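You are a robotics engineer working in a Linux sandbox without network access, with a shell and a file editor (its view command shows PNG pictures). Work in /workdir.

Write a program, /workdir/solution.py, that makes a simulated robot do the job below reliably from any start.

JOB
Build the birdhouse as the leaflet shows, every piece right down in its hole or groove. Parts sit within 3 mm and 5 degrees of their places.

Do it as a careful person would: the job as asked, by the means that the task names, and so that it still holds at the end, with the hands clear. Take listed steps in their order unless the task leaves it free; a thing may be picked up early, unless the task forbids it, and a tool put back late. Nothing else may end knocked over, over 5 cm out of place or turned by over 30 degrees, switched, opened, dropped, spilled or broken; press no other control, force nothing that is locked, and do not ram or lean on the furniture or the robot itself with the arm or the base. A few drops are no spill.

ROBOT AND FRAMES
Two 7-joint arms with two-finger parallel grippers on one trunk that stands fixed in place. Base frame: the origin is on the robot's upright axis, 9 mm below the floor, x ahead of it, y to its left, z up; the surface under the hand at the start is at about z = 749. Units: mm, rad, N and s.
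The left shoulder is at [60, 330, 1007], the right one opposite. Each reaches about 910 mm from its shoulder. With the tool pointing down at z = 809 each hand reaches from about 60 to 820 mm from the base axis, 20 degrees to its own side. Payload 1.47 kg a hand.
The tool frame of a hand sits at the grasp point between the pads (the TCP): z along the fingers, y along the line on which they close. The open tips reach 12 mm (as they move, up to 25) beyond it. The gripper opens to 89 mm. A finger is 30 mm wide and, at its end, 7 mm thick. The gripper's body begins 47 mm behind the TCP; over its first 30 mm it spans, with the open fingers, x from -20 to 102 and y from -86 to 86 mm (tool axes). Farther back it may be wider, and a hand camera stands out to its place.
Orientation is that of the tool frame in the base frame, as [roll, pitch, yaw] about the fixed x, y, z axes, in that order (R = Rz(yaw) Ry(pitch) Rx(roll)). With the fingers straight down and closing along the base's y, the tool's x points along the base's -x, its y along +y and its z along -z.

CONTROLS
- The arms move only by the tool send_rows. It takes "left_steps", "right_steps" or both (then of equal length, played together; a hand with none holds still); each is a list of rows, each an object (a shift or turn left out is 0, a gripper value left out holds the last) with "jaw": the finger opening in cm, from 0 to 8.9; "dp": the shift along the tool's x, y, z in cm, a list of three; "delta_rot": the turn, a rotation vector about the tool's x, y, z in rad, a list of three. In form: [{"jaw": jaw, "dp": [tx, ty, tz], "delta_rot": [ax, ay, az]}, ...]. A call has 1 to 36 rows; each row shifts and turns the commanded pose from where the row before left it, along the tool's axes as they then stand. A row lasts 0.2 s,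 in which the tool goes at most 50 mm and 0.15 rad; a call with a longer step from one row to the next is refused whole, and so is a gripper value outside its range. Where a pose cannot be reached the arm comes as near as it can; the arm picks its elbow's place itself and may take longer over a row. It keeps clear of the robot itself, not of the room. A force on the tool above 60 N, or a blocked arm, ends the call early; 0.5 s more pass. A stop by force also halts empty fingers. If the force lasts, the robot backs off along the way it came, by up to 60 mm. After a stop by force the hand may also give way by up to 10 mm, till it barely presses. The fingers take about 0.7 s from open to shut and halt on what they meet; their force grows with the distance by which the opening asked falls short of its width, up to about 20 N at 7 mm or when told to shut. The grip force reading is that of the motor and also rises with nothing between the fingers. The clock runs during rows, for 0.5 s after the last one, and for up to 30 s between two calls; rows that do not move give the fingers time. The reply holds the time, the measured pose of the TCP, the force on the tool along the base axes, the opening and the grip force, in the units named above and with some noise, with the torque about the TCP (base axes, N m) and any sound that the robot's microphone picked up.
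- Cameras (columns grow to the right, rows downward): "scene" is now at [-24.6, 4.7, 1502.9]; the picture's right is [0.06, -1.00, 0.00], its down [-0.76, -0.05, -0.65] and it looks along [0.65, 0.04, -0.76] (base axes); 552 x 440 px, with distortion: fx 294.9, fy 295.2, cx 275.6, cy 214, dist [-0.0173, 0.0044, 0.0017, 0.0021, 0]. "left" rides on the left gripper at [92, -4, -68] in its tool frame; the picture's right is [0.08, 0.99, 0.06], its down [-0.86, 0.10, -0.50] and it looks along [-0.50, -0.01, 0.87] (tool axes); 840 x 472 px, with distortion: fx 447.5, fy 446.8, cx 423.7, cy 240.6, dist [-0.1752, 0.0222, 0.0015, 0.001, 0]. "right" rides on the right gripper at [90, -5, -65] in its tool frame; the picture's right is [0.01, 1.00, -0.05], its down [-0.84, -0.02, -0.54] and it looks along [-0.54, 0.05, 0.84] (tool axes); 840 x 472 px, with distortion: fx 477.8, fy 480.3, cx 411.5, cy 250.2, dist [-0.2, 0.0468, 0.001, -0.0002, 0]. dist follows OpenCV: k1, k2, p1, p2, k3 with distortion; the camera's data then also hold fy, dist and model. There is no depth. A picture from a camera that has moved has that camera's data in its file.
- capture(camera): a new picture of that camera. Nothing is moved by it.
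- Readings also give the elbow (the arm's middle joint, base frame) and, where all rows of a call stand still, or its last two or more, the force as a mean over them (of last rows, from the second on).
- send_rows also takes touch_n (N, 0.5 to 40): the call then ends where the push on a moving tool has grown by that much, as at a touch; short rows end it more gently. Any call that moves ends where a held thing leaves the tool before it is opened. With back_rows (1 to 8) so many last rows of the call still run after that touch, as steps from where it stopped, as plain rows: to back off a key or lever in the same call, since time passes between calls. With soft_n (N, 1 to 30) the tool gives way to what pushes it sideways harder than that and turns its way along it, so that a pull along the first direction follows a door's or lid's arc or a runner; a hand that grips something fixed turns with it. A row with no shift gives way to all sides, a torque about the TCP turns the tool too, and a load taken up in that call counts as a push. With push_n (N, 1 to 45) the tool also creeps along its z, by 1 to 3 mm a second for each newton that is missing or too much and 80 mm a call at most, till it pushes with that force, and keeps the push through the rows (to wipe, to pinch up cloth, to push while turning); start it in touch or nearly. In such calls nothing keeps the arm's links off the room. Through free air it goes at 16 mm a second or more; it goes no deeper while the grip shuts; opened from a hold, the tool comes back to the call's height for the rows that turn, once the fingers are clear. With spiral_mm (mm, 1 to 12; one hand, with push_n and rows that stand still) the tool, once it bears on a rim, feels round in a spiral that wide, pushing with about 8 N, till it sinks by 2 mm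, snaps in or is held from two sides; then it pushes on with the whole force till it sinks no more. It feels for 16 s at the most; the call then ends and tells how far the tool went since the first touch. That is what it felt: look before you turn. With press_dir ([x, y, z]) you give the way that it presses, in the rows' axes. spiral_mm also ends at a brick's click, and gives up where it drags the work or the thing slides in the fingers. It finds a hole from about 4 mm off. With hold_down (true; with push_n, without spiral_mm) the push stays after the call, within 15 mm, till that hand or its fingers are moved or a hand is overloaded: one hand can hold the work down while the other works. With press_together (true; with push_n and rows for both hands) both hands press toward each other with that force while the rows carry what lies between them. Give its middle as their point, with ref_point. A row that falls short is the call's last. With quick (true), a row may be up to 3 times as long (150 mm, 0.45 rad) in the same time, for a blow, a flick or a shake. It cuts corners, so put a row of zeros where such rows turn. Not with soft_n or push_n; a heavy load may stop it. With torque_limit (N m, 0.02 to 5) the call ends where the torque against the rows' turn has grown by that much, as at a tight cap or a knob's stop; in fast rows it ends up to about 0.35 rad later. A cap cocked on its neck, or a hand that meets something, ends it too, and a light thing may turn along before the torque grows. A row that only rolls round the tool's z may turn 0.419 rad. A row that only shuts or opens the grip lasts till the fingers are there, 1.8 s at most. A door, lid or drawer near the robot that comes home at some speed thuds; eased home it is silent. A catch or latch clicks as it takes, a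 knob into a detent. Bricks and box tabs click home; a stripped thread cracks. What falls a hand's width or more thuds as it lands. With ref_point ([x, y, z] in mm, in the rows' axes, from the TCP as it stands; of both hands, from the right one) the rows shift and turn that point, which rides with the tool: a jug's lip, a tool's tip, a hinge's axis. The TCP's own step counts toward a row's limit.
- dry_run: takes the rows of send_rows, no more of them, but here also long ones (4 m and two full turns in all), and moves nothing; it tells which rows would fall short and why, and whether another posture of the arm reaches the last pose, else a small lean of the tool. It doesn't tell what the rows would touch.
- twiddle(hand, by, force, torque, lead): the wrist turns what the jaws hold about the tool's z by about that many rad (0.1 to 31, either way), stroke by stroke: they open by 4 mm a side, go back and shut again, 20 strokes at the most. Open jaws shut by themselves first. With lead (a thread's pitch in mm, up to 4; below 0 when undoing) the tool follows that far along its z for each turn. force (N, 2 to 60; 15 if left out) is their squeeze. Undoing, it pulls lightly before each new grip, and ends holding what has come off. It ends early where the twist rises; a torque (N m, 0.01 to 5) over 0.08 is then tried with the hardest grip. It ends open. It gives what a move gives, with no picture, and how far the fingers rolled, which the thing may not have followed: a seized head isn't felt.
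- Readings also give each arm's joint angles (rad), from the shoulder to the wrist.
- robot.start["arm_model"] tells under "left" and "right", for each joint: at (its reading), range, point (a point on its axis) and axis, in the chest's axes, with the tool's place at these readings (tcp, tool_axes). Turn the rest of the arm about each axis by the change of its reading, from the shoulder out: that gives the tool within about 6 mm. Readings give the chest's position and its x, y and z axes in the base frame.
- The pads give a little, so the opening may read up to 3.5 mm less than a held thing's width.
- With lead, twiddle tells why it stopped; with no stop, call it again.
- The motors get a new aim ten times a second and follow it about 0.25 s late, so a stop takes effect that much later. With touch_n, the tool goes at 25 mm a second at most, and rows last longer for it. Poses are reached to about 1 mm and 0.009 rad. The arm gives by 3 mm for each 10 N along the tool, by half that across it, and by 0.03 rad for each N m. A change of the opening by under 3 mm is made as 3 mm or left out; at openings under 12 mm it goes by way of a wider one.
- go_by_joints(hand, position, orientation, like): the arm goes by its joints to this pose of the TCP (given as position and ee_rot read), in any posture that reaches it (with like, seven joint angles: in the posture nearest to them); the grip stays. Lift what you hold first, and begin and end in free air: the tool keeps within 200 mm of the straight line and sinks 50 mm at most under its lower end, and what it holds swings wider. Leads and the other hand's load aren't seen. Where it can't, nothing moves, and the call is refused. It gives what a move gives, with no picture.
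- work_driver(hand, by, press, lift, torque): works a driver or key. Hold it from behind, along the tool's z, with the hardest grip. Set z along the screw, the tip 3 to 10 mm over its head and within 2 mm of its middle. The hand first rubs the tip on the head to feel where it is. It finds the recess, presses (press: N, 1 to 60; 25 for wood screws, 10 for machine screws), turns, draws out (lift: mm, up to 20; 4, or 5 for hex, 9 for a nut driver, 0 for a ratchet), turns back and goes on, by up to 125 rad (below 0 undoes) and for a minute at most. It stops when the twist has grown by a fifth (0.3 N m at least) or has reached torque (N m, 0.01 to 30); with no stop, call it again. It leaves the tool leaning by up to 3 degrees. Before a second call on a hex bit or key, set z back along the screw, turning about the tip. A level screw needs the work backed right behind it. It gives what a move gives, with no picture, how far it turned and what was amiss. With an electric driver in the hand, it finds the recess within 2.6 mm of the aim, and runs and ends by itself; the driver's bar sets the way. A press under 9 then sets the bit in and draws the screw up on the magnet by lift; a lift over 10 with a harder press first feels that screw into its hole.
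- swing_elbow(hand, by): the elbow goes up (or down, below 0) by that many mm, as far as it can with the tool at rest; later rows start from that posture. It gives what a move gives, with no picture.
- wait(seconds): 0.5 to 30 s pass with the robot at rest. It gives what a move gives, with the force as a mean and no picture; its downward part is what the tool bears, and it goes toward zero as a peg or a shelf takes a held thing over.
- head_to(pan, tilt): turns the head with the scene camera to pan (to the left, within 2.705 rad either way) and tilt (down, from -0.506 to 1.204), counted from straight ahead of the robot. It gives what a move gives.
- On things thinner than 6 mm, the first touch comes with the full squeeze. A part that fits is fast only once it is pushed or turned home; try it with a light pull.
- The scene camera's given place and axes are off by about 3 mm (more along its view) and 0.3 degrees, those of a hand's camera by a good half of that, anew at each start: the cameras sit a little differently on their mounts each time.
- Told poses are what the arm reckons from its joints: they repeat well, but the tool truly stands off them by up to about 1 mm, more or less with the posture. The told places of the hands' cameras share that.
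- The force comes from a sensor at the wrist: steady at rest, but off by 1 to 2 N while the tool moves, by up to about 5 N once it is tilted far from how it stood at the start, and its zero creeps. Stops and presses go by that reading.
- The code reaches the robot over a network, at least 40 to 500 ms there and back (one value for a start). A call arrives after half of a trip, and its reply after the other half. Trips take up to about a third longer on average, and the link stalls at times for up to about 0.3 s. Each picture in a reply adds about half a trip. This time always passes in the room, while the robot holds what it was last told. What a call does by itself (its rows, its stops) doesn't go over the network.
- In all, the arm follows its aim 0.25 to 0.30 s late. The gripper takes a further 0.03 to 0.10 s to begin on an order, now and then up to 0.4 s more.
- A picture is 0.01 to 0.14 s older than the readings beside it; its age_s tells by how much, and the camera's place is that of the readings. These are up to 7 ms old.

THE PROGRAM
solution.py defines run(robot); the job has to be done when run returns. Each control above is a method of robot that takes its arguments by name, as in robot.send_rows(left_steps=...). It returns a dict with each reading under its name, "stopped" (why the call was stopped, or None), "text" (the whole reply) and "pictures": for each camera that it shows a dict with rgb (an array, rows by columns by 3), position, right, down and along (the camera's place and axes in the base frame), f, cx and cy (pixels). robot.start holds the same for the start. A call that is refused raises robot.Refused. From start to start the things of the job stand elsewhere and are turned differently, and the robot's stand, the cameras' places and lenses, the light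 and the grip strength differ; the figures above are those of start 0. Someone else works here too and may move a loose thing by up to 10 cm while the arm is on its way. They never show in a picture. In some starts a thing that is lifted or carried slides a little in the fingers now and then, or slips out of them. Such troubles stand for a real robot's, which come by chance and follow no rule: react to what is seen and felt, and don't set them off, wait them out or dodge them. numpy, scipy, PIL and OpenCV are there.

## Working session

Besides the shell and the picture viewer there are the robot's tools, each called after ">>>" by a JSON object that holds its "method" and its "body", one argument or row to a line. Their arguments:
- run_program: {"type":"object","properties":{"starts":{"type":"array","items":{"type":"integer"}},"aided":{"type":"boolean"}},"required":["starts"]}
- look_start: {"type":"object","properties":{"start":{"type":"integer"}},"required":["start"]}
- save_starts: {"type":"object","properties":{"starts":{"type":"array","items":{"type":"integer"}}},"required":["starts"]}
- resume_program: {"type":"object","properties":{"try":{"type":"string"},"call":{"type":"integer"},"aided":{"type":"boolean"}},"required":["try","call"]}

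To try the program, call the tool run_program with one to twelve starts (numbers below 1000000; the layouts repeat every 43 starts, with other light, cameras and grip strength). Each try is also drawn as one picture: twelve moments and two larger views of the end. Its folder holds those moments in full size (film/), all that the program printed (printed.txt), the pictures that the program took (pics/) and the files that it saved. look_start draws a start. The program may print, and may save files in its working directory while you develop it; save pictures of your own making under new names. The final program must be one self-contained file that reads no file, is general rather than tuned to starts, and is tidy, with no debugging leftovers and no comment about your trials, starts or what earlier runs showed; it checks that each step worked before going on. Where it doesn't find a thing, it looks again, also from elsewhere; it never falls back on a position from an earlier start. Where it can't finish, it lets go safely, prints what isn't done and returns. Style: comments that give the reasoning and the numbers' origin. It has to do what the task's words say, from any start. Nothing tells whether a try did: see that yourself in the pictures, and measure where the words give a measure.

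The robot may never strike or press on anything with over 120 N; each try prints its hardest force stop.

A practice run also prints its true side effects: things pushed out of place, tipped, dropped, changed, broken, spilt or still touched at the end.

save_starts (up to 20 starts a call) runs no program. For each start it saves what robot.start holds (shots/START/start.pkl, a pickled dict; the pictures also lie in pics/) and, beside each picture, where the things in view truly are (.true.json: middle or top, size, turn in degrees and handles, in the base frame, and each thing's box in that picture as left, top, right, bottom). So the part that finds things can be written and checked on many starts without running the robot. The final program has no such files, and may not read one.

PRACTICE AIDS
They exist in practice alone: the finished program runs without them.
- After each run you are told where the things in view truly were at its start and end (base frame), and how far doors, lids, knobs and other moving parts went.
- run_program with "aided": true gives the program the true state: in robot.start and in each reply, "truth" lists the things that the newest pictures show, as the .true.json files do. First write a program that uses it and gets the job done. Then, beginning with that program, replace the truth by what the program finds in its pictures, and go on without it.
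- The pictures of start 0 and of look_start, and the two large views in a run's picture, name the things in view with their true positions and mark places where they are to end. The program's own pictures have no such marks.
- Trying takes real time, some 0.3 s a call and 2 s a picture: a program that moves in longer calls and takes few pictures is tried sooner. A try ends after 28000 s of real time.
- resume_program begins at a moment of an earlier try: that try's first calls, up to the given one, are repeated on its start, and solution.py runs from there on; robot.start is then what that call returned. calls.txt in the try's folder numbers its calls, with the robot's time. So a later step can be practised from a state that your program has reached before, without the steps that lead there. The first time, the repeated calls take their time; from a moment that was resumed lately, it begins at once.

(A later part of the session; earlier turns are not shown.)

>>> {"method": "run_program", "body": {
  "starts": [4,6,8,17,19,30,32,33,34,37],
  "aided": true
}}

```text
start 4: the program ran to its end; ended at 846 s after 416 calls; force stops 0; side effects: house wall is still touched; picture: runs/014_start4/film.png
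truly, at the start (base frame, mm): birdhouse floor middle [628.0, -148.0, 744.0], turned -8.0 degrees; grooved corner post middle [704.0, 43.0, 804.0], turned -107.0 degrees; grooved corner post middle [723.0, 105.0, 804.0], turned -107.0 degrees; grooved corner post middle [742.0, 167.0, 804.0], turned -107.0 degrees; grooved corner post middle [762.0, 228.0, 804.0], turned -107.0 degrees; pink door wall middle [600.0, -512.0, 792.0], turned 76.0 degrees; cream window wall middle [715.0, -411.0, 792.0], turned 76.0 degrees; green plain wall middle [685.0, -533.0, 792.0], turned -104.0 degrees; cream window wall middle [629.0, -391.0, 792.0], turned -104.0 degrees; picket fence middle [786.0, 27.0, 769.0], turned -107.0 degrees; picket fence middle [839.0, 195.0, 769.0], turned -107.0 degrees; yellow perch middle [372.0, -490.0, 761.0], turned 49.0 degrees; pine ceiling board middle [476.0, -351.0, 750.0], turned -169.0 degrees; blue roof middle [579.0, 140.0, 777.0], turned -29.0 degrees; red chimney middle [507.0, -546.0, 756.0], turned -38.0 degrees; wall block middle [657.0, -462.0, 745.0], turned 76.0 degrees
truly, at the end (base frame, mm): birdhouse floor middle [628.0, -148.0, 744.0], turned -8.0 degrees; grooved corner post middle [692.0, -77.0, 802.0], turned 171.0 degrees; grooved corner post middle [585.0, -62.0, 802.0], turned -97.0 degrees; grooved corner post middle [677.0, -184.0, 802.0], turned -94.0 degrees; grooved corner post middle [571.0, -169.0, 802.0], turned -101.0 degrees; pink door wall middle [350.0, -275.0, 1079.0], turned 180.0 degrees; cream window wall middle [578.0, -115.0, 803.0], turned 82.0 degrees; green plain wall middle [639.0, -69.0, 803.0], turned -7.0 degrees; cream window wall middle [685.0, -131.0, 803.0], turned -98.0 degrees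; picket fence middle [786.0, 27.0, 769.0], turned -107.0 degrees; picket fence middle [839.0, 195.0, 769.0], turned -107.0 degrees; yellow perch middle [372.0, -490.0, 761.0], turned 49.0 degrees; pine ceiling board middle [476.0, -351.0, 750.0], turned -169.0 degrees; blue roof middle [579.0, 140.0, 777.0], turned -29.0 degrees; red chimney middle [507.0, -546.0, 756.0], turned -38.0 degrees
the post slipped out of the fingers; trying again
Stopped, as the door wall isn't to be seen any more. Not built in: door wall, perch, fence, ceiling, roof, chimney.
cpu 96 pics 119 calls 416

start 6: the program ran to its end; ended at 890 s after 557 calls; force stops 0; side effects: none; picture: runs/014_start6/film.png
truly, at the start (base frame, mm): birdhouse floor middle [625.0, -27.0, 755.0], turned -23.0 degrees; grooved corner post middle [727.0, 373.0, 820.0], turned -177.0 degrees; grooved corner post middle [734.0, 302.0, 820.0], turned -84.0 degrees; grooved corner post middle [741.0, 232.0, 820.0], turned 96.0 degrees; grooved corner post middle [748.0, 162.0, 820.0], turned 96.0 degrees; pink door wall middle [694.0, -294.0, 807.0], turned -101.0 degrees; cream window wall middle [574.0, -410.0, 807.0], turned 79.0 degrees; green plain wall middle [600.0, -276.0, 807.0], turned -101.0 degrees; cream window wall middle [669.0, -428.0, 807.0], turned 79.0 degrees; picket fence middle [638.0, 354.0, 782.0], turned 96.0 degrees; picket fence middle [656.0, 162.0, 782.0], turned 96.0 degrees; yellow perch middle [408.0, -50.0, 773.0], turned -58.0 degrees; pine ceiling board middle [458.0, -207.0, 761.0], turned 10.0 degrees; blue roof middle [505.0, 222.0, 790.0], turned 91.0 degrees; red chimney middle [526.0, -417.0, 767.0], turned -17.0 degrees; wall block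 middle [634.0, -352.0, 756.0], turned -101.0 degrees
truly, at the end (base frame, mm): birdhouse floor middle [626.0, -28.0, 755.0], turned -23.0 degrees; grooved corner post middle [606.0, 76.0, 818.0], turned 157.0 degrees; grooved corner post middle [714.0, 28.0, 818.0], turned -23.0 degrees; grooved corner post middle [668.0, -80.0, 818.0], turned 157.0 degrees; grooved corner post middle [559.0, -33.0, 818.0], turned 67.0 degrees; pink door wall middle [614.0, -57.0, 820.0], turned 156.0 degrees; cream window wall middle [583.0, 22.0, 820.0], turned 67.0 degrees; green plain wall middle [659.0, 52.0, 820.0], turned 156.0 degrees; picket fence middle [638.0, -135.0, 780.0], turned -23.0 degrees; picket fence middle [540.0, -92.0, 780.0], turned -23.0 degrees; yellow perch middle [600.0, -89.0, 782.0], turned -114.0 degrees; pine ceiling board middle [636.0, -2.0, 891.0], turned 67.0 degrees; blue roof middle [635.0, -2.0, 931.0], turned 157.0 degrees; red chimney middle [636.0, -2.0, 989.0], turned 67.0 degrees; wall block middle [633.0, -352.0, 756.0], turned -101.0 degrees
The birdhouse is built.
cpu 109 pics 163 calls 557

start 8: the program ran to its end; ended at 1027 s after 589 calls; force stops 0; side effects: none; picture: runs/014_start8/film.png
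truly, at the start (base frame, mm): birdhouse floor middle [572.0, 46.0, 743.0], turned -90.0 degrees; grooved corner post middle [621.0, 209.0, 804.0], turned -80.0 degrees; grooved corner post middle [609.0, 275.0, 804.0], turned -80.0 degrees; grooved corner post middle [597.0, 341.0, 804.0], turned -80.0 degrees; grooved corner post middle [585.0, 407.0, 804.0], turned -80.0 degrees; pink door wall middle [552.0, -264.0, 792.0], turned -87.0 degrees; cream window wall middle [636.0, -129.0, 792.0], turned -87.0 degrees; green plain wall middle [544.0, -134.0, 792.0], turned -87.0 degrees; cream window wall middle [644.0, -259.0, 792.0], turned -87.0 degrees; picket fence middle [705.0, 233.0, 769.0], turned -80.0 degrees; picket fence middle [672.0, 414.0, 769.0], turned -80.0 degrees; yellow perch middle [475.0, -119.0, 760.0], turned 167.0 degrees; pine ceiling board middle [446.0, -274.0, 748.0], turned -87.0 degrees; blue roof middle [474.0, 305.0, 776.0], turned -169.0 degrees; red chimney middle [737.0, -5.0, 754.0], turned -54.0 degrees; post block middle [649.0, 316.0, 744.0], turned 100.0 degrees
truly, at the end (base frame, mm): birdhouse floor middle [573.0, 46.0, 743.0], turned -90.0 degrees; grooved corner post middle [544.0, -10.0, 802.0], turned -91.0 degrees; grooved corner post middle [543.0, 102.0, 802.0], turned -90.0 degrees; pink door wall middle [544.0, 46.0, 804.0], turned -90.0 degrees; picket fence middle [484.0, -6.0, 767.0], turned 90.0 degrees; picket fence middle [484.0, 96.0, 767.0], turned -90.0 degrees; yellow perch middle [510.0, 46.0, 768.0], turned 162.0 degrees; pine ceiling board middle [600.0, 47.0, 873.0], turned 0.0 degrees; blue roof middle [601.0, 46.0, 910.0], turned -90.0 degrees; red chimney middle [601.0, 46.0, 965.0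], turned -90.0 degrees; wall block middle [594.0, -197.0, 744.0], turned 93.0 degrees
the ceiling isn't where it was; trying again
The birdhouse is built.
cpu 102 pics 170 calls 589

start 17: the program ran to its end; ended at 115 s after 47 calls; force stops 0; side effects: none; picture: runs/014_start17/film.png
truly, at the start (base frame, mm): birdhouse floor middle [503.0, 149.0, 743.0], turned 145.0 degrees; grooved corner post middle [680.0, -65.0, 804.0], turned 84.0 degrees; grooved corner post middle [673.0, -131.0, 804.0], turned 84.0 degrees; grooved corner post middle [666.0, -197.0, 804.0], turned -93.0 degrees; grooved corner post middle [659.0, -262.0, 804.0], turned 84.0 degrees; pink door wall middle [584.0, 413.0, 792.0], turned 85.0 degrees; cream window wall middle [684.0, 534.0, 792.0], turned -95.0 degrees; green plain wall middle [594.0, 541.0, 792.0], turned -95.0 degrees; cream window wall middle [673.0, 406.0, 792.0], turned 85.0 degrees; picket fence middle [594.0, -65.0, 769.0], turned 84.0 degrees; picket fence middle [575.0, -244.0, 769.0], turned 84.0 degrees; yellow perch middle [792.0, -207.0, 760.0], turned 173.0 degrees; pine ceiling board middle [434.0, -214.0, 749.0], turned 17.0 degrees; blue roof middle [431.0, 403.0, 776.0], turned 141.0 degrees; red chimney middle [519.0, -58.0, 755.0], turned -127.0 degrees; wall block middle [634.0, 474.0, 744.0], turned -95.0 degrees
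truly, at the end (base frame, mm): birdhouse floor middle [503.0, 149.0, 743.0], turned 145.0 degrees; grooved corner post middle [680.0, -65.0, 804.0], turned 84.0 degrees; grooved corner post middle [673.0, -131.0, 804.0], turned 84.0 degrees; grooved corner post middle [666.0, -197.0, 804.0], turned -93.0 degrees; grooved corner post middle [659.0, -262.0, 804.0], turned 84.0 degrees; pink door wall middle [584.0, 413.0, 792.0], turned 85.0 degrees; cream window wall middle [684.0, 534.0, 792.0], turned -95.0 degrees; green plain wall middle [594.0, 541.0, 792.0], turned -95.0 degrees; cream window wall middle [673.0, 406.0, 792.0], turned 85.0 degrees; picket fence middle [594.0, -65.0, 769.0], turned 84.0 degrees; picket fence middle [575.0, -244.0, 769.0], turned 84.0 degrees; yellow perch middle [792.0, -207.0, 760.0], turned 173.0 degrees; pine ceiling board middle [434.0, -214.0, 749.0], turned 17.0 degrees; blue roof middle [431.0, 403.0, 776.0], turned 141.0 degrees; red chimney middle [519.0, -58.0, 755.0], turned -127.0 degrees
Stopped, as the perch isn't to be seen. Not built in: post, plain wall, window wall, door wall, perch, fence, ceiling, roof, chimney.
cpu 38 pics 18 calls 47

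start 19: the program ran to its end; ended at 1242 s after 611 calls; force stops 0; side effects: none; picture: runs/014_start19/film.png
truly, at the start (base frame, mm): birdhouse floor middle [560.0, 102.0, 745.0], turned 89.0 degrees; grooved corner post middle [669.0, -124.0, 808.0], turned 100.0 degrees; grooved corner post middle [681.0, -192.0, 808.0], turned 100.0 degrees; grooved corner post middle [694.0, -260.0, 808.0], turned 100.0 degrees; grooved corner post middle [706.0, -327.0, 808.0], turned 100.0 degrees; pink door wall middle [479.0, 357.0, 795.0], turned 91.0 degrees; cream window wall middle [477.0, 491.0, 795.0], turned 91.0 degrees; green plain wall middle [571.0, 492.0, 795.0], turned 91.0 degrees; cream window wall middle [573.0, 359.0, 795.0], turned 91.0 degrees; picket fence middle [583.0, -149.0, 771.0], turned 100.0 degrees; picket fence middle [617.0, -334.0, 771.0], turned 100.0 degrees; yellow perch middle [334.0, 54.0, 762.0], turned 111.0 degrees; pine ceiling board middle [443.0, -171.0, 750.0], turned 107.0 degrees; blue roof middle [327.0, 322.0, 779.0], turned -21.0 degrees; red chimney middle [740.0, -92.0, 745.0], turned 109.0 degrees; post block middle [641.0, -234.0, 746.0], turned -80.0 degrees
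truly, at the end (base frame, mm): birdhouse floor middle [560.0, 102.0, 745.0], turned 89.0 degrees; grooved corner post middle [476.0, 160.0, 806.0], turned 89.0 degrees; grooved corner post middle [476.0, 45.0, 806.0], turned 179.0 degrees; green plain wall middle [476.0, 102.0, 808.0], turned -90.0 degrees; pine ceiling board middle [534.0, 101.0, 878.0], turned 179.0 degrees; blue roof middle [535.0, 101.0, 916.0], turned -91.0 degrees; red chimney middle [535.0, 101.0, 973.0], turned -91.0 degrees; wall block middle [525.0, 425.0, 746.0], turned -89.0 degrees
the chimney slipped out of the fingers; trying again
The birdhouse is built.
cpu 103 pics 170 calls 611

start 30: the program ran to its end; ended at 104 s after 51 calls; force stops 0; side effects: none; picture: runs/014_start30/film.png
truly, at the start (base frame, mm): birdhouse floor middle [495.0, 64.0, 759.0], turned -6.0 degrees; grooved corner post middle [566.0, 279.0, 824.0], turned -81.0 degrees; grooved corner post middle [555.0, 349.0, 824.0], turned -81.0 degrees; grooved corner post middle [545.0, 419.0, 824.0], turned -81.0 degrees; grooved corner post middle [534.0, 489.0, 824.0], turned 97.0 degrees; pink door wall middle [758.0, -146.0, 811.0], turned -75.0 degrees; cream window wall middle [795.0, -279.0, 811.0], turned -75.0 degrees; green plain wall middle [702.0, -305.0, 811.0], turned -75.0 degrees; cream window wall middle [665.0, -172.0, 811.0], turned -75.0 degrees; picket fence middle [654.0, 302.0, 786.0], turned -81.0 degrees; picket fence middle [626.0, 493.0, 786.0], turned -81.0 degrees; yellow perch middle [465.0, -139.0, 777.0], turned -134.0 degrees; pine ceiling board middle [514.0, -247.0, 765.0], turned -174.0 degrees; blue roof middle [380.0, 310.0, 794.0], turned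 -78.0 degrees; red chimney middle [667.0, -415.0, 759.0], turned 156.0 degrees; wall block middle [730.0, -225.0, 760.0], turned 105.0 degrees
truly, at the end (base frame, mm): birdhouse floor middle [495.0, 64.0, 759.0], turned -6.0 degrees; grooved corner post middle [566.0, 279.0, 824.0], turned -81.0 degrees; grooved corner post middle [555.0, 349.0, 824.0], turned -81.0 degrees; grooved corner post middle [545.0, 419.0, 824.0], turned -81.0 degrees; grooved corner post middle [534.0, 489.0, 824.0], turned 97.0 degrees; pink door wall middle [758.0, -146.0, 811.0], turned -75.0 degrees; cream window wall middle [795.0, -279.0, 811.0], turned -75.0 degrees; green plain wall middle [702.0, -305.0, 811.0], turned -75.0 degrees; cream window wall middle [665.0, -172.0, 811.0], turned -75.0 degrees; picket fence middle [654.0, 302.0, 786.0], turned -81.0 degrees; picket fence middle [626.0, 493.0, 786.0], turned -81.0 degrees; yellow perch middle [465.0, -139.0, 777.0], turned -134.0 degrees; pine ceiling board middle [514.0, -247.0, 765.0], turned -174.0 degrees; blue roof middle [380.0, 310.0, 794.0], turned -78.0 degrees; red chimney middle [667.0, -415.0, 759.0], turned 156.0 degrees; post block middle [598.0, 391.0, 760.0], turned 99.0 degrees
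Stopped, as the chimney isn't to be seen. Not built in: post, plain wall, window wall, door wall, perch, fence, ceiling, roof, chimney.
cpu 39 pics 18 calls 51

start 32: the program ran to its end; ended at 108 s after 46 calls; force stops 0; side effects: none; picture: runs/014_start32/film.png
truly, at the start (base frame, mm): birdhouse floor middle [579.0, -49.0, 744.0], turned 84.0 degrees; grooved corner post middle [667.0, -207.0, 804.0], turned -89.0 degrees; grooved corner post middle [668.0, -273.0, 804.0], turned 91.0 degrees; grooved corner post middle [669.0, -339.0, 804.0], turned 91.0 degrees; grooved corner post middle [670.0, -405.0, 804.0], turned 91.0 degrees; pink door wall middle [703.0, 180.0, 792.0], turned 91.0 degrees; cream window wall middle [793.0, 182.0, 792.0], turned 91.0 degrees; green plain wall middle [701.0, 309.0, 792.0], turned -89.0 degrees; cream window wall middle [791.0, 310.0, 792.0], turned -89.0 degrees; picket fence middle [581.0, -217.0, 769.0], turned 91.0 degrees; picket fence middle [584.0, -398.0, 769.0], turned 91.0 degrees; yellow perch middle [367.0, -415.0, 761.0], turned -55.0 degrees; pine ceiling board middle [444.0, -316.0, 749.0], turned -93.0 degrees; blue roof middle [551.0, 159.0, 777.0], turned 178.0 degrees; red chimney middle [441.0, -165.0, 755.0], turned -168.0 degrees; post block middle [623.0, -307.0, 745.0], turned -89.0 degrees
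truly, at the end (base frame, mm): birdhouse floor middle [579.0, -49.0, 744.0], turned 84.0 degrees; grooved corner post middle [667.0, -207.0, 804.0], turned -89.0 degrees; grooved corner post middle [668.0, -273.0, 804.0], turned 91.0 degrees; grooved corner post middle [669.0, -339.0, 804.0], turned 91.0 degrees; grooved corner post middle [670.0, -405.0, 804.0], turned 91.0 degrees; pink door wall middle [703.0, 180.0, 792.0], turned 91.0 degrees; cream window wall middle [793.0, 182.0, 792.0], turned 91.0 degrees; green plain wall middle [701.0, 309.0, 792.0], turned -89.0 degrees; cream window wall middle [791.0, 310.0, 792.0], turned -89.0 degrees; picket fence middle [581.0, -217.0, 769.0], turned 91.0 degrees; picket fence middle [584.0, -398.0, 769.0], turned 91.0 degrees; yellow perch middle [367.0, -415.0, 761.0], turned -55.0 degrees; pine ceiling board middle [444.0, -316.0, 749.0], turned -93.0 degrees; blue roof middle [551.0, 159.0, 777.0], turned 178.0 degrees; red chimney middle [441.0, -165.0, 755.0], turned -168.0 degrees; post block middle [623.0, -307.0, 745.0], turned -89.0 degrees
Stopped, as the perch isn't to be seen. Not built in: post, plain wall, window wall, door wall, perch, fence, ceiling, roof, chimney.
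cpu 37 pics 18 calls 46

start 33: the program ran to its end; ended at 1141 s after 576 calls; force stops 0; side effects: none; picture: runs/014_start33/film.png
truly, at the start (base frame, mm): birdhouse floor middle [489.0, 61.0, 753.0], turned 117.0 degrees; grooved corner post middle [697.0, -131.0, 818.0], turned 83.0 degrees; grooved corner post middle [689.0, -201.0, 818.0], turned -7.0 degrees; grooved corner post middle [680.0, -270.0, 818.0], turned 83.0 degrees; grooved corner post middle [671.0, -340.0, 818.0], turned -98.0 degrees; pink door wall middle [602.0, 423.0, 805.0], turned -104.0 degrees; cream window wall middle [570.0, 291.0, 805.0], turned -104.0 degrees; green plain wall middle [662.0, 268.0, 805.0], turned -104.0 degrees; cream window wall middle [695.0, 400.0, 805.0], turned -104.0 degrees; picket fence middle [607.0, -129.0, 781.0], turned 83.0 degrees; picket fence middle [583.0, -319.0, 781.0], turned 83.0 degrees; yellow perch middle [715.0, 38.0, 772.0], turned 40.0 degrees; pine ceiling board middle [440.0, -266.0, 759.0], turned 4.0 degrees; blue roof middle [435.0, 305.0, 789.0], turned -4.0 degrees; red chimney middle [631.0, -35.0, 754.0], turned -107.0 degrees; post block middle [637.0, -229.0, 755.0], turned -97.0 degrees
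truly, at the end (base frame, mm): birdhouse floor middle [490.0, 61.0, 753.0], turned 117.0 degrees; grooved corner post middle [387.0, 74.0, 816.0], turned 26.0 degrees; grooved corner post middle [440.0, -30.0, 816.0], turned -64.0 degrees; cream window wall middle [492.0, -4.0, 817.0], turned -153.0 degrees; green plain wall middle [414.0, 22.0, 817.0], turned 117.0 degrees; picket fence middle [549.0, 150.0, 778.0], turned 117.0 degrees; pine ceiling board middle [466.0, 48.0, 889.0], turned 27.0 degrees; blue roof middle [466.0, 49.0, 928.0], turned -63.0 degrees; red chimney middle [467.0, 49.0, 986.0], turned -153.0 degrees; wall block middle [632.0, 346.0, 755.0], turned -104.0 degrees
The birdhouse is built.
cpu 113 pics 172 calls 576

start 34: the program ran to its end; ended at 781 s after 514 calls; force stops 0; side effects: none; picture: runs/014_start34/film.png
truly, at the start (base frame, mm): birdhouse floor middle [586.0, -41.0, 752.0], turned 90.0 degrees; grooved corner post middle [620.0, 366.0, 809.0], turned 117.0 degrees; grooved corner post middle [648.0, 311.0, 809.0], turned 117.0 degrees; grooved corner post middle [677.0, 255.0, 809.0], turned 30.0 degrees; grooved corner post middle [705.0, 200.0, 809.0], turned 117.0 degrees; pink door wall middle [701.0, -354.0, 797.0], turned 89.0 degrees; cream window wall middle [786.0, -355.0, 797.0], turned -91.0 degrees; green plain wall middle [703.0, -233.0, 797.0], turned -91.0 degrees; cream window wall middle [788.0, -234.0, 797.0], turned 89.0 degrees; picket fence middle [552.0, 321.0, 776.0], turned 117.0 degrees; picket fence middle [630.0, 171.0, 776.0], turned 117.0 degrees; yellow perch middle [608.0, -175.0, 768.0], turned -116.0 degrees; pine ceiling board middle [551.0, -312.0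, 757.0], turned -172.0 degrees; blue roof middle [458.0, 176.0, 783.0], turned -91.0 degrees; red chimney middle [492.0, -176.0, 763.0], turned 25.0 degrees; wall block middle [744.0, -294.0, 753.0], turned -91.0 degrees
truly, at the end (base frame, mm): birdhouse floor middle [586.0, -41.0, 752.0], turned 90.0 degrees; grooved corner post middle [614.0, 12.0, 807.0], turned 91.0 degrees; grooved corner post middle [510.0, -94.0, 807.0], turned -179.0 degrees; grooved corner post middle [510.0, 11.0, 807.0], turned 90.0 degrees; cream window wall middle [562.0, 12.0, 808.0], turned 0.0 degrees; green plain wall middle [510.0, -42.0, 808.0], turned -90.0 degrees; picket fence middle [668.0, 7.0, 774.0], turned 91.0 degrees; pine ceiling board middle [562.0, -41.0, 872.0], turned -180.0 degrees; blue roof middle [563.0, -42.0, 906.0], turned -90.0 degrees; red chimney middle [562.0, -42.0, 958.0], turned -180.0 degrees; post block middle [624.0, 264.0, 753.0], turned -63.0 degrees
The birdhouse is built.
cpu 91 pics 157 calls 514

start 37: the program ran to its end; ended at 568 s after 303 calls; force stops 0; side effects: none; picture: runs/014_start37/film.png
truly, at the start (base frame, mm): birdhouse floor middle [579.0, 102.0, 756.0], turned 24.0 degrees; grooved corner post middle [583.0, 487.0, 817.0], turned 98.0 degrees; grooved corner post middle [592.0, 421.0, 817.0], turned 10.0 degrees; grooved corner post middle [602.0, 355.0, 817.0], turned 100.0 degrees; grooved corner post middle [611.0, 289.0, 817.0], turned 98.0 degrees; pink door wall middle [663.0, -311.0, 804.0], turned 102.0 degrees; cream window wall middle [724.0, -166.0, 804.0], turned 102.0 degrees; green plain wall middle [635.0, -185.0, 804.0], turned 102.0 degrees; cream window wall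 middle [752.0, -292.0, 804.0], turned 102.0 degrees; picket fence middle [499.0, 465.0, 781.0], turned 98.0 degrees; picket fence middle [525.0, 286.0, 781.0], turned 98.0 degrees; yellow perch middle [415.0, 67.0, 773.0], turned 129.0 degrees; pine ceiling board middle [470.0, -278.0, 761.0], turned -155.0 degrees; blue roof middle [380.0, 326.0, 789.0], turned 10.0 degrees; red chimney middle [403.0, -72.0, 767.0], turned 15.0 degrees; post block middle [552.0, 381.0, 757.0], turned -82.0 degrees
truly, at the end (base frame, mm): birdhouse floor middle [579.0, 102.0, 756.0], turned 24.0 degrees; grooved corner post middle [495.0, 155.0, 815.0], turned -65.0 degrees; grooved corner post middle [540.0, 53.0, 815.0], turned -66.0 degrees; grooved corner post middle [642.0, 97.0, 815.0], turned 114.0 degrees; grooved corner post middle [597.0, 199.0, 815.0], turned -157.0 degrees; pink door wall middle [663.0, -311.0, 804.0], turned 102.0 degrees; cream window wall middle [620.0, 148.0, 816.0], turned 114.0 degrees; green plain wall middle [545.0, 177.0, 816.0], turned 23.0 degrees; cream window wall middle [583.0, -50.0, 761.0], turned -145.0 degrees; picket fence middle [499.0, 465.0, 781.0], turned 98.0 degrees; picket fence middle [525.0, 286.0, 781.0], turned 98.0 degrees; yellow perch middle [415.0, 67.0, 773.0], turned 129.0 degrees; pine ceiling board middle [470.0, -278.0, 761.0], turned -155.0 degrees; blue roof middle [380.0, 326.0, 789.0], turned 10.0 degrees; red chimney middle [403.0, -72.0, 767.0], turned 15.0 degrees; post block middle [552.0, 381.0, 757.0], turned -82.0 degrees
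the window wall slipped out of the fingers; trying again
Stopped, as no hand can bring the window wall to its place. Not built in: window wall, door wall, perch, fence, ceiling, roof, chimney.
cpu 66 pics 82 calls 303
```

```bash
cd /workdir/dev; wc -l src/*; ls /workdir/runs | tail -30
```

```text
   13 src/05_debug.py
   89 src/10_frames.py
  286 src/20_shapes.py
  262 src/30_views.py
  182 src/40_search.py
  275 src/50_scene.py
  332 src/60_plans.py
  119 src/70_rig.py
  535 src/80_job.py
 2093 total
009_start1
009_start2
009_start5
010_start0
010_start1
010_start2
010_start5
011_start0
011_start1
011_start2
011_start3
011_start5
011_start9
012_start0
012_start1
012_start2
012_start3
012_start5
012_start9
013_start1
014_start17
014_start19
014_start30
014_start32
014_start33
014_start34
014_start37
014_start4
014_start6
014_start8
```

```bash
cd /workdir/dev; cat src/00*.py src/05_debug.py src/10_frames.py src/20_shapes.py; cat build.sh r.sh
```

```text
LOG, SNAPS = [], []
def debug(*a):
    import numpy as np
    with np.printoptions(suppress=True, precision=2, linewidth=200):
        LOG.append(" ".join(str(round(float(x), 3) if isinstance(x, (float, np.floating)) else x) for x in a))
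def snap(tag, scene, views):
    import numpy as np
    def pack(t):
        return (t.kind, t.T.copy(), t.scale, None if t.kind in SHAPES else t.shape.made)
    if LOG: LOG[-1] += " #%d" % len(SNAPS)
    SNAPS.append(dict(tag=tag, z=scene.z, scale=scene.scale, tints=dict(scene.tints), table=(scene.table.T, scene.table.shape.high), things=[pack(t) for t in scene.things],
                      base={scene.things.index(a): scene.things.index(b) for a, b in scene.base.items()},
                      views=[(v.number, v.camera, v.T.copy(), v.tool, [pack(t) for t in v.hands], v.first) for v in views]))
import contextlib
import heapq
import itertools
from collections import Counter, namedtuple
from functools import lru_cache

import cv2
import numpy as np
from scipy.spatial import ConvexHull
from scipy.spatial.transform import Rotation

cv2.setNumThreads(1)

# ----------------------------------------------------------------------------------------------
# Poses: 4 x 4 matrices in the base frame, mm and rad
# ----------------------------------------------------------------------------------------------

X, Y, Z = np.eye(3)


def rot(vector):
    return cv2.Rodrigues(np.asarray(vector, float))[0]


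def turn_between(a, b):
    """The shortest turn from one unit vector to another, as a rotation vector."""
    axis = np.cross(a, b)
    return np.arctan2(norm(axis), a @ b) * (unit(axis) if norm(axis) > 1e-8 else X)


def rotvec(R):
    return Rotation.from_matrix(R[:3, :3]).as_rotvec()


def pose(p=(0, 0, 0), R=None):
    T = np.eye(4)
    T[:3, 3] = p
    if R is not None:
        T[:3, :3] = R
    return T


def level(x, y, z, yaw=0.0):
    return pose((x, y, z), rot(yaw * Z))


def inv(T):
    return pose(-T[:3, :3].T @ T[:3, 3], T[:3, :3].T)


def apply(T, points):
    return np.asarray(points, float) @ T[:3, :3].T + T[:3, 3]


def shifted(T, by):
    return pose(T[:3, 3] + by, T[:3, :3])


def norm(v):
    return np.linalg.norm(v, axis=-1)


def unit(v):
    return v / np.maximum(norm(v), 1e-9)[..., None]


def wrap(angle):
    return (angle + np.pi) % (2 * np.pi) - np.pi


def azimuth(v):
    return np.arctan2(v[1], v[0])


def corner_angle(a, b, opposite):
    return np.arccos(np.clip((a * a + b * b - opposite ** 2) / (2 * a * b), -1, 1))


def level_move(a, b):
    """The shift and the turn about z that best take the points a to the points b."""
    u, v = a - a.mean(0), b - b.mean(0)
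    R = rot(np.arctan2(np.cross(u, v)[:, 2].sum(), (u * v)[:, :2].sum()) * Z)
    return pose((b.mean(0) - R @ a.mean(0)) * (1, 1, 0), R)


def tilt_of(T):
    return np.arccos(np.clip(T[2, 2], -1, 1))


# ----------------------------------------------------------------------------------------------
# Shapes: unions of convex prisms, with flat marks for holes and windows
# ----------------------------------------------------------------------------------------------

TABLE, WOOD, PINE, WHITE, CREAM, PINK, MINT, BLUE, YELLOW, RED, DARK = range(11)


def rectangle(width, depth, x=0.0, y=0.0):
    return np.array([(-1, -1), (1, -1), (1, 1), (-1, 1)]) * (width / 2, depth / 2) + (x, y)


def circle(diameter, x=0.0, y=0.0):
    """A 20-gon whose sides are on average as far out as the circle."""
    a = np.arange(20) * np.pi / 10
    return 0.504 * diameter * np.stack([np.cos(a), np.sin(a)], 1) + (x, y)


def in_plane(outline, at, axis=2):
    return np.insert(np.asarray(outline, float), axis, at, axis=1)


class Prism:
    """A convex outline drawn out along one axis; a round one may have its rims bevelled."""

    def __init__(self, outline, low, high, colour=DARK, axis=2, bevel=0.0):
        rings = [in_plane(outline, at, axis) for at in (low + bevel, high - bevel)]
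        if bevel:
            inner = outline - bevel * unit(outline)
            rings = [in_plane(inner, low, axis), *rings, in_plane(inner, high, axis)]
        n = len(outline)
        self.colour = colour
        self.corners = np.vstack(rings)
        self.faces = [np.array([a[i - 1], a[i], b[i], b[i - 1]])
                      for a, b in zip(rings, rings[1:]) for i in range(n)] + [rings[0], rings[-1]]
        first = np.array([f[:3] for f in self.faces])
        normals = unit(np.cross(first[:, 1] - first[:, 0], first[:, 2] - first[:, 1]))
        outward = ((first[:, 0] - self.corners.mean(0)) * normals).sum(1)
        self.normals = m = normals * np.sign(outward)[:, None]
        self.offsets = (m * first[:, 0]).sum(1)
        bands = [[m[-2]] * n, *m[:-2].reshape(-1, n, 3), [m[-1]] * n]
        self.edges = [(a[i - 1], a[i], below[i], above[i])
                      for a, below, above in zip(rings, bands, bands[1:]) for i in range(n)]
        self.edges += [(a[i - 1], b[i - 1], band[i - 1], band[i])
                       for a, b, band in zip(rings, rings[1:], bands[1:]) for i in range(n)]


def box(width, depth, low, high, colour=DARK, x=0.0, y=0.0):
    return Prism(rectangle(width, depth, x, y), low, high, colour)


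class Mark:
    """A hole's mouth or a painted patch on a face that looks along +-axis."""

    def __init__(self, outline, at, colour=DARK, axis=2, side=1):
        self.corners = in_plane(outline, at, axis)
        self.normal = side * np.eye(3)[axis]
        self.colour = colour
        self.slab = Prism(outline, at - 0.1, at + 0.1, colour, axis)


class Shape:
    EDGE_STEP = 1.0  # mm between the samples along an edge

    def __init__(self, prisms, marks=(), turns=1):
        self.prisms, self.marks = prisms, marks
        self.paint = prisms[0].colour
        self.turns = turns  # so many turns about z look alike
        self.normals = np.vstack([p.normals for p in prisms])
        self.offsets = np.concatenate([p.offsets for p in prisms])
        self.starts = np.cumsum([0] + [len(p.offsets) for p in prisms[:-1]])
        self.corners = np.vstack([p.corners for p in prisms])
        self.low, self.high = self.corners.min(0), self.corners.max(0)
        self.middle = (self.low + self.high) / 2
        self.radius = norm(self.corners - self.middle).max()

    def distance(self, points):
        """A lower bound of the distance to the surface; below 0 inside."""
        beyond = points @ self.normals.T - self.offsets
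        return np.maximum.reduceat(beyond, self.starts, axis=1).min(1)

    def entries(self, eye, points, grow=0.0):
        """How far along each line from eye (0) to a point (1) it enters each prism, if at all."""
        along = (points - eye) @ self.normals.T
        along[np.abs(along) < 1e-9] = 1e-9
        t = (self.offsets + grow - self.normals @ eye) / along
        enter = np.maximum.reduceat(np.where(along < 0, t, 0), self.starts, axis=1)
        leave = np.minimum.reduceat(np.where(along > 0, t, 1), self.starts, axis=1)
        return np.where(enter < leave, enter, np.inf)

    @lru_cache(None)
    def edge_samples(self):
        """Points on the outer edges: place, direction and the normals of the two faces."""
        lines = [e for p in self.prisms for e in p.edges]
        lines += [(m.corners[i - 1], m.corners[i], m.normal, m.normal)
                  for m in self.marks for i in range(len(m.corners))]
        rows = []
        for a, b, n1, n2 in lines:
            count = max(1, round(norm(b - a) / self.EDGE_STEP))
            points = a + np.outer((np.arange(count) + 0.5) / count, b - a)
            rows.append(np.hstack([points, np.tile(np.r_[unit(b - a), n1, n2], (count, 1))]))
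        p, d, n1, n2 = np.split(np.vstack(rows), 4, axis=1)
        # Where another prism adjoins either face, this is a seam and not an edge.
        keep = norm(n1 - n2) < 1e-6
        keep |= ((self.distance(p + 0.3 * n1 - 0.1 * n2) > 0)
                 & (self.distance(p + 0.3 * n2 - 0.1 * n1) > 0))
        return p[keep], d[keep], n1[keep], n2[keep]

    @lru_cache(None)
    def surface_samples(self, count):
        """About count points spread over the outside: place, normal, colour, area of each."""
        fans = [(f[0], f[i - 1], f[i], n, p.colour) for p in self.prisms
                for f, n in zip(p.faces, p.normals) for i in range(2, len(f))]
        a, b, c, normals, colours = (np.array(column) for column in zip(*fans))
        areas = np.cumsum(norm(np.cross(b - a, c - a)) / 2)
        k = np.arange(count) + 0.5
        i = np.searchsorted(areas, k / count * areas[-1])
        uv = np.outer(k, (0.754878, 0.569840)) % 1  # the evenly spread R2 sequence
        uv = np.where(uv.sum(1, keepdims=True) > 1, 1 - uv, uv)
        points = a[i] + uv[:, :1] * (b - a)[i] + uv[:, 1:] * (c - a)[i]
        normals, colours = normals[i], colours[i]
        for m in self.marks:
            colours[(points @ m.slab.normals.T < m.slab.offsets).all(1)] = m.colour
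        keep = self.distance(points + 0.2 * normals) > 0
        return points[keep], normals[keep], colours[keep], areas[-1] / count

    @lru_cache(None)
    def rests(self):
        """The poses in which it can rest on the plane z = 0, the upright one first."""
        centre = self.surface_samples(400)[0].mean(0)
        planes = ConvexHull(self.corners).equations
        found = {}
        for plane in sorted(planes, key=lambda plane: plane[2]):
            foot = centre - (plane[:3] @ centre + plane[3]) * plane[:3]
            if (planes[:, :3] @ foot + planes[:, 3]).max() < 0.01:
                found.setdefault((round(plane[2], 1), round(plane[3])),
                                 pose(-plane[3] * Z, rot(turn_between(plane[:3], -Z))))
        return list(found.values())


# The kit at scale 1, as measured in rectified close-ups; all pieces share one scale, which is
# measured at each start. Each piece's origin is the middle of its foot. The floor's y axis
# points to the back of the house.
FLOOR_TOP, RACK_TOP, HOLE_DEPTH = 22, 24, 14
HOUSE_Y, POST_AT = 26, 55
POST_HOLES = [(i * POST_AT, HOUSE_Y + j * POST_AT) for j in (1, -1) for i in (1, -1)]
PERCH_HOLE = (0, -62)
FENCE_SLOTS = [(50, -87), (-50, -87)]
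RACK_PERCH, RACK_CHIMNEY = (-24, -40), (26, -40)
WALLS = ["plain wall", "window wall", "window wall", "door wall"]
# For each piece that has one: its rack, how deep it stands in it, and where.
RACKS = {"post": ("post rack", 13, [(x, 45) for x in (-99, -33, 33, 99)]),
         "fence": ("post rack", HOLE_DEPTH, [(-90, -40), (90, -40)]),
         "perch": ("post rack", HOLE_DEPTH, [RACK_PERCH]),
         "chimney": ("post rack", 12, [RACK_CHIMNEY]),
         **{kind: ("wall rack", HOLE_DEPTH, [(x, y) for x in (-64, 64) for y in (-45, 45)])
            for kind in WALLS}}
QUARTERS = list(itertools.product((1, -1), repeat=2))


def wall_shape(colour, patches):
    marks = [Mark(outline, 3 * side, paint, 1, side) for outline, paint in patches
             for side in (1, -1)]
    return Shape([box(95, 6, 0, 98.6, colour)], marks, 2)


def fence_shape():
    picket = np.array([(-6, 18), (6, 18), (6, 47), (0, 53), (-6, 47)])
    pickets = [Prism(picket + (x, 0), -4, 4, WHITE, 1) for x in (-24, -8, 8, 24)]
    return Shape([box(60, 8, 0, 18, WHITE), box(56, 4, 33, 39, WHITE)] + pickets, turns=2)


def roof_shape():
    slope = np.array([(80, 0), (80, 9), (10.5, 65), (5, 60)])
    gable = [(-70, 0), (70, 0), (70, 8), (5, 59), (-5, 59), (-70, 8)]
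    return Shape([box(22, 166, 61, 88, BLUE), Prism(slope, -83, 83, BLUE, 1),
                  Prism(slope * (-1, 1), -83, 83, BLUE, 1), Prism(gable, -72, 72, CREAM, 1)],
                 [Mark(rectangle(11, 11), 88)], 2)


SHAPES = {
    "floor": Shape(
        [box(190, 208, 0, FLOOR_TOP, WOOD)],
        [Mark(rectangle(15, 15, *at), FLOOR_TOP) for at in POST_HOLES]
        + [Mark(rectangle(61, 9, *at), FLOOR_TOP) for at in FENCE_SLOTS]
        + [Mark(circle(10.7, *PERCH_HOLE), FLOOR_TOP)]),
    "post rack": Shape(
        [box(260, 136, 0, RACK_TOP, WOOD)],
        [Mark(circle(10, *RACK_PERCH), RACK_TOP),
         Mark(rectangle(10, 10, *RACK_CHIMNEY), RACK_TOP)]),
    "wall rack": Shape([box(250, 120, 0, RACK_TOP, WOOD)], turns=2),
    "post": Shape(
        [box(14, 14, 0, 113, WHITE), Prism(circle(8), 113, 120.4, PINE)]
        + [box(8.4, 8.4, 13, 113, WHITE, 7.8 * i, 7.8 * j) for i, j in QUARTERS], turns=4),
    "plain wall": wall_shape(MINT, []),
    "window wall": wall_shape(CREAM, [(rectangle(57, 39, 0, 57), BLUE)]),
    "door wall": wall_shape(PINK, [(circle(32, 0, 62), DARK)]),
    "perch": Shape([Prism(circle(28), 44, 56, YELLOW, bevel=1.2),
                    Prism(circle(10), 0, 46, PINE, bevel=0.8)], turns=20),
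    "fence": fence_shape(),
    "ceiling": Shape(
        [box(140, 140, 0, 9, PINE), box(29.5, 29.5, 9, 33, PINE)],
        [Mark(circle(9, i * POST_AT, j * POST_AT), 9) for i, j in QUARTERS], 4),
    "roof": roof_shape(),
    "chimney": Shape(
        [box(22, 22, 12, 41, RED), box(25.7, 25.7, 41, 45, RED), box(10, 10, 0, 12, PINE)],
        [Mark(circle(12), 45)], 4),
    "leaflet": Shape([Prism([(-95, 0), (95, 0), (42, 265)], -210, 210, WHITE, 0)]),
}


class Thing:
    """A shape at a pose and a scale."""

    def __init__(self, kind, T, scale=1.0, shape=None):
        self.kind, self.T, self.scale = kind, T, scale
        self.shape = shape or SHAPES[kind]

    def at(self, T):
        return Thing(self.kind, T, self.scale, self.shape)

    def world(self, points):
        return apply(self.T, self.scale * np.asarray(points))

    def local(self, points):
        return (points - self.T[:3, 3]) @ self.T[:3, :3] / self.scale

    def seat(self, x, y, z, yaw=0.0):
        return self.T @ level(*self.scale * np.array([x, y, z]), yaw)

    def distance(self, points):
        return self.scale * self.shape.distance(self.local(points))

    @property
    def middle(self):
        return self.world(self.shape.middle)

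    @property
    def radius(self):
        return self.scale * self.shape.radius

    @property
    def corners(self):
        return self.world(self.shape.corners)

    def gap(self, other, enough):
        """The distance to another thing, up to enough. The nearest points lie on an edge."""
        least = enough
        if (other.distance(self.middle[None])[0] < self.radius + enough
                and self.distance(other.middle[None])[0] < other.radius + enough):
            for a, b in ((self, other), (other, self)):
                points = b.local(a.world(a.shape.edge_samples()[0][::3]))
                outside = np.maximum(b.shape.low - points, points - b.shape.high).max(1)
                near = points[b.scale * outside < least]
                least = b.scale * b.shape.distance(near).min(initial=least / b.scale)
        return least


def finger_reach(opening):
    """How far the tips stand beyond the TCP: they swing on 55 mm links (12 open, 25 at most)."""
    return np.sqrt(55 ** 2 - (opening / 2 - 9) ** 2) - 30


@lru_cache(None)
def hand_shape(opening):
    """The gripper in its tool frame, as outlined in the other hand's pictures."""
    g, tip = opening / 2, finger_reach(opening)
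    prisms = [Prism([(-21, -47), (21, -47), (38, -150), (-38, -150)], -52, 52, axis=1)]
    knuckle = np.array([(g + 3, tip - 38), (g + 18, tip - 38), (min(g + 50, 86), tip - 66),
                        (min(g + 50, 86), tip - 85), (40, -95), (5, -47)])
    for side in (1, -1):
        prisms += [box(31, 6.5, tip - 42, tip, y=side * (g + 3.25)),
                   box(17, 13, tip - 42, tip - 5, y=side * (g + 6.5)),
                   Prism(knuckle * (side, 1), -15, 15, axis=0)]
    return Shape(prisms)


@lru_cache(None)
def bulk_shape(opening):
    """The gripper with its camera, the plug on its back and the wrist, for keeping clear."""
    return Shape(hand_shape(opening).prisms + [
        box(100, 60, -150, -52, x=70), box(30, 50, -150, -80, x=-43), box(90, 90, -300, -150)])


FOREARM = Shape([box(100, 120, -50, 390)])  # from the wrist's centre along z to the elbow


#!/bin/bash
# sol.py = sources + debug tail (for offline tools); "dbg" installs that; "go" installs the clean program
cd /workdir/dev
cat src/*.py debug_tail.py > sol.py
[ "$1" = "dbg" ] && cp sol.py /workdir/solution.py
[ "$1" = "go" ] && cat $(ls src/*.py | grep -v 05_debug) | grep -vE '^\s*(if .*: )?(debug|snap)\(' > /workdir/solution.py
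exit 0
#!/bin/bash
# run python from stdin with the tools loaded
cd /workdir/dev; python -c "
from tools import *
import sys
exec(sys.stdin.read())"cat: 'src/00*.py': No such file or directory
```

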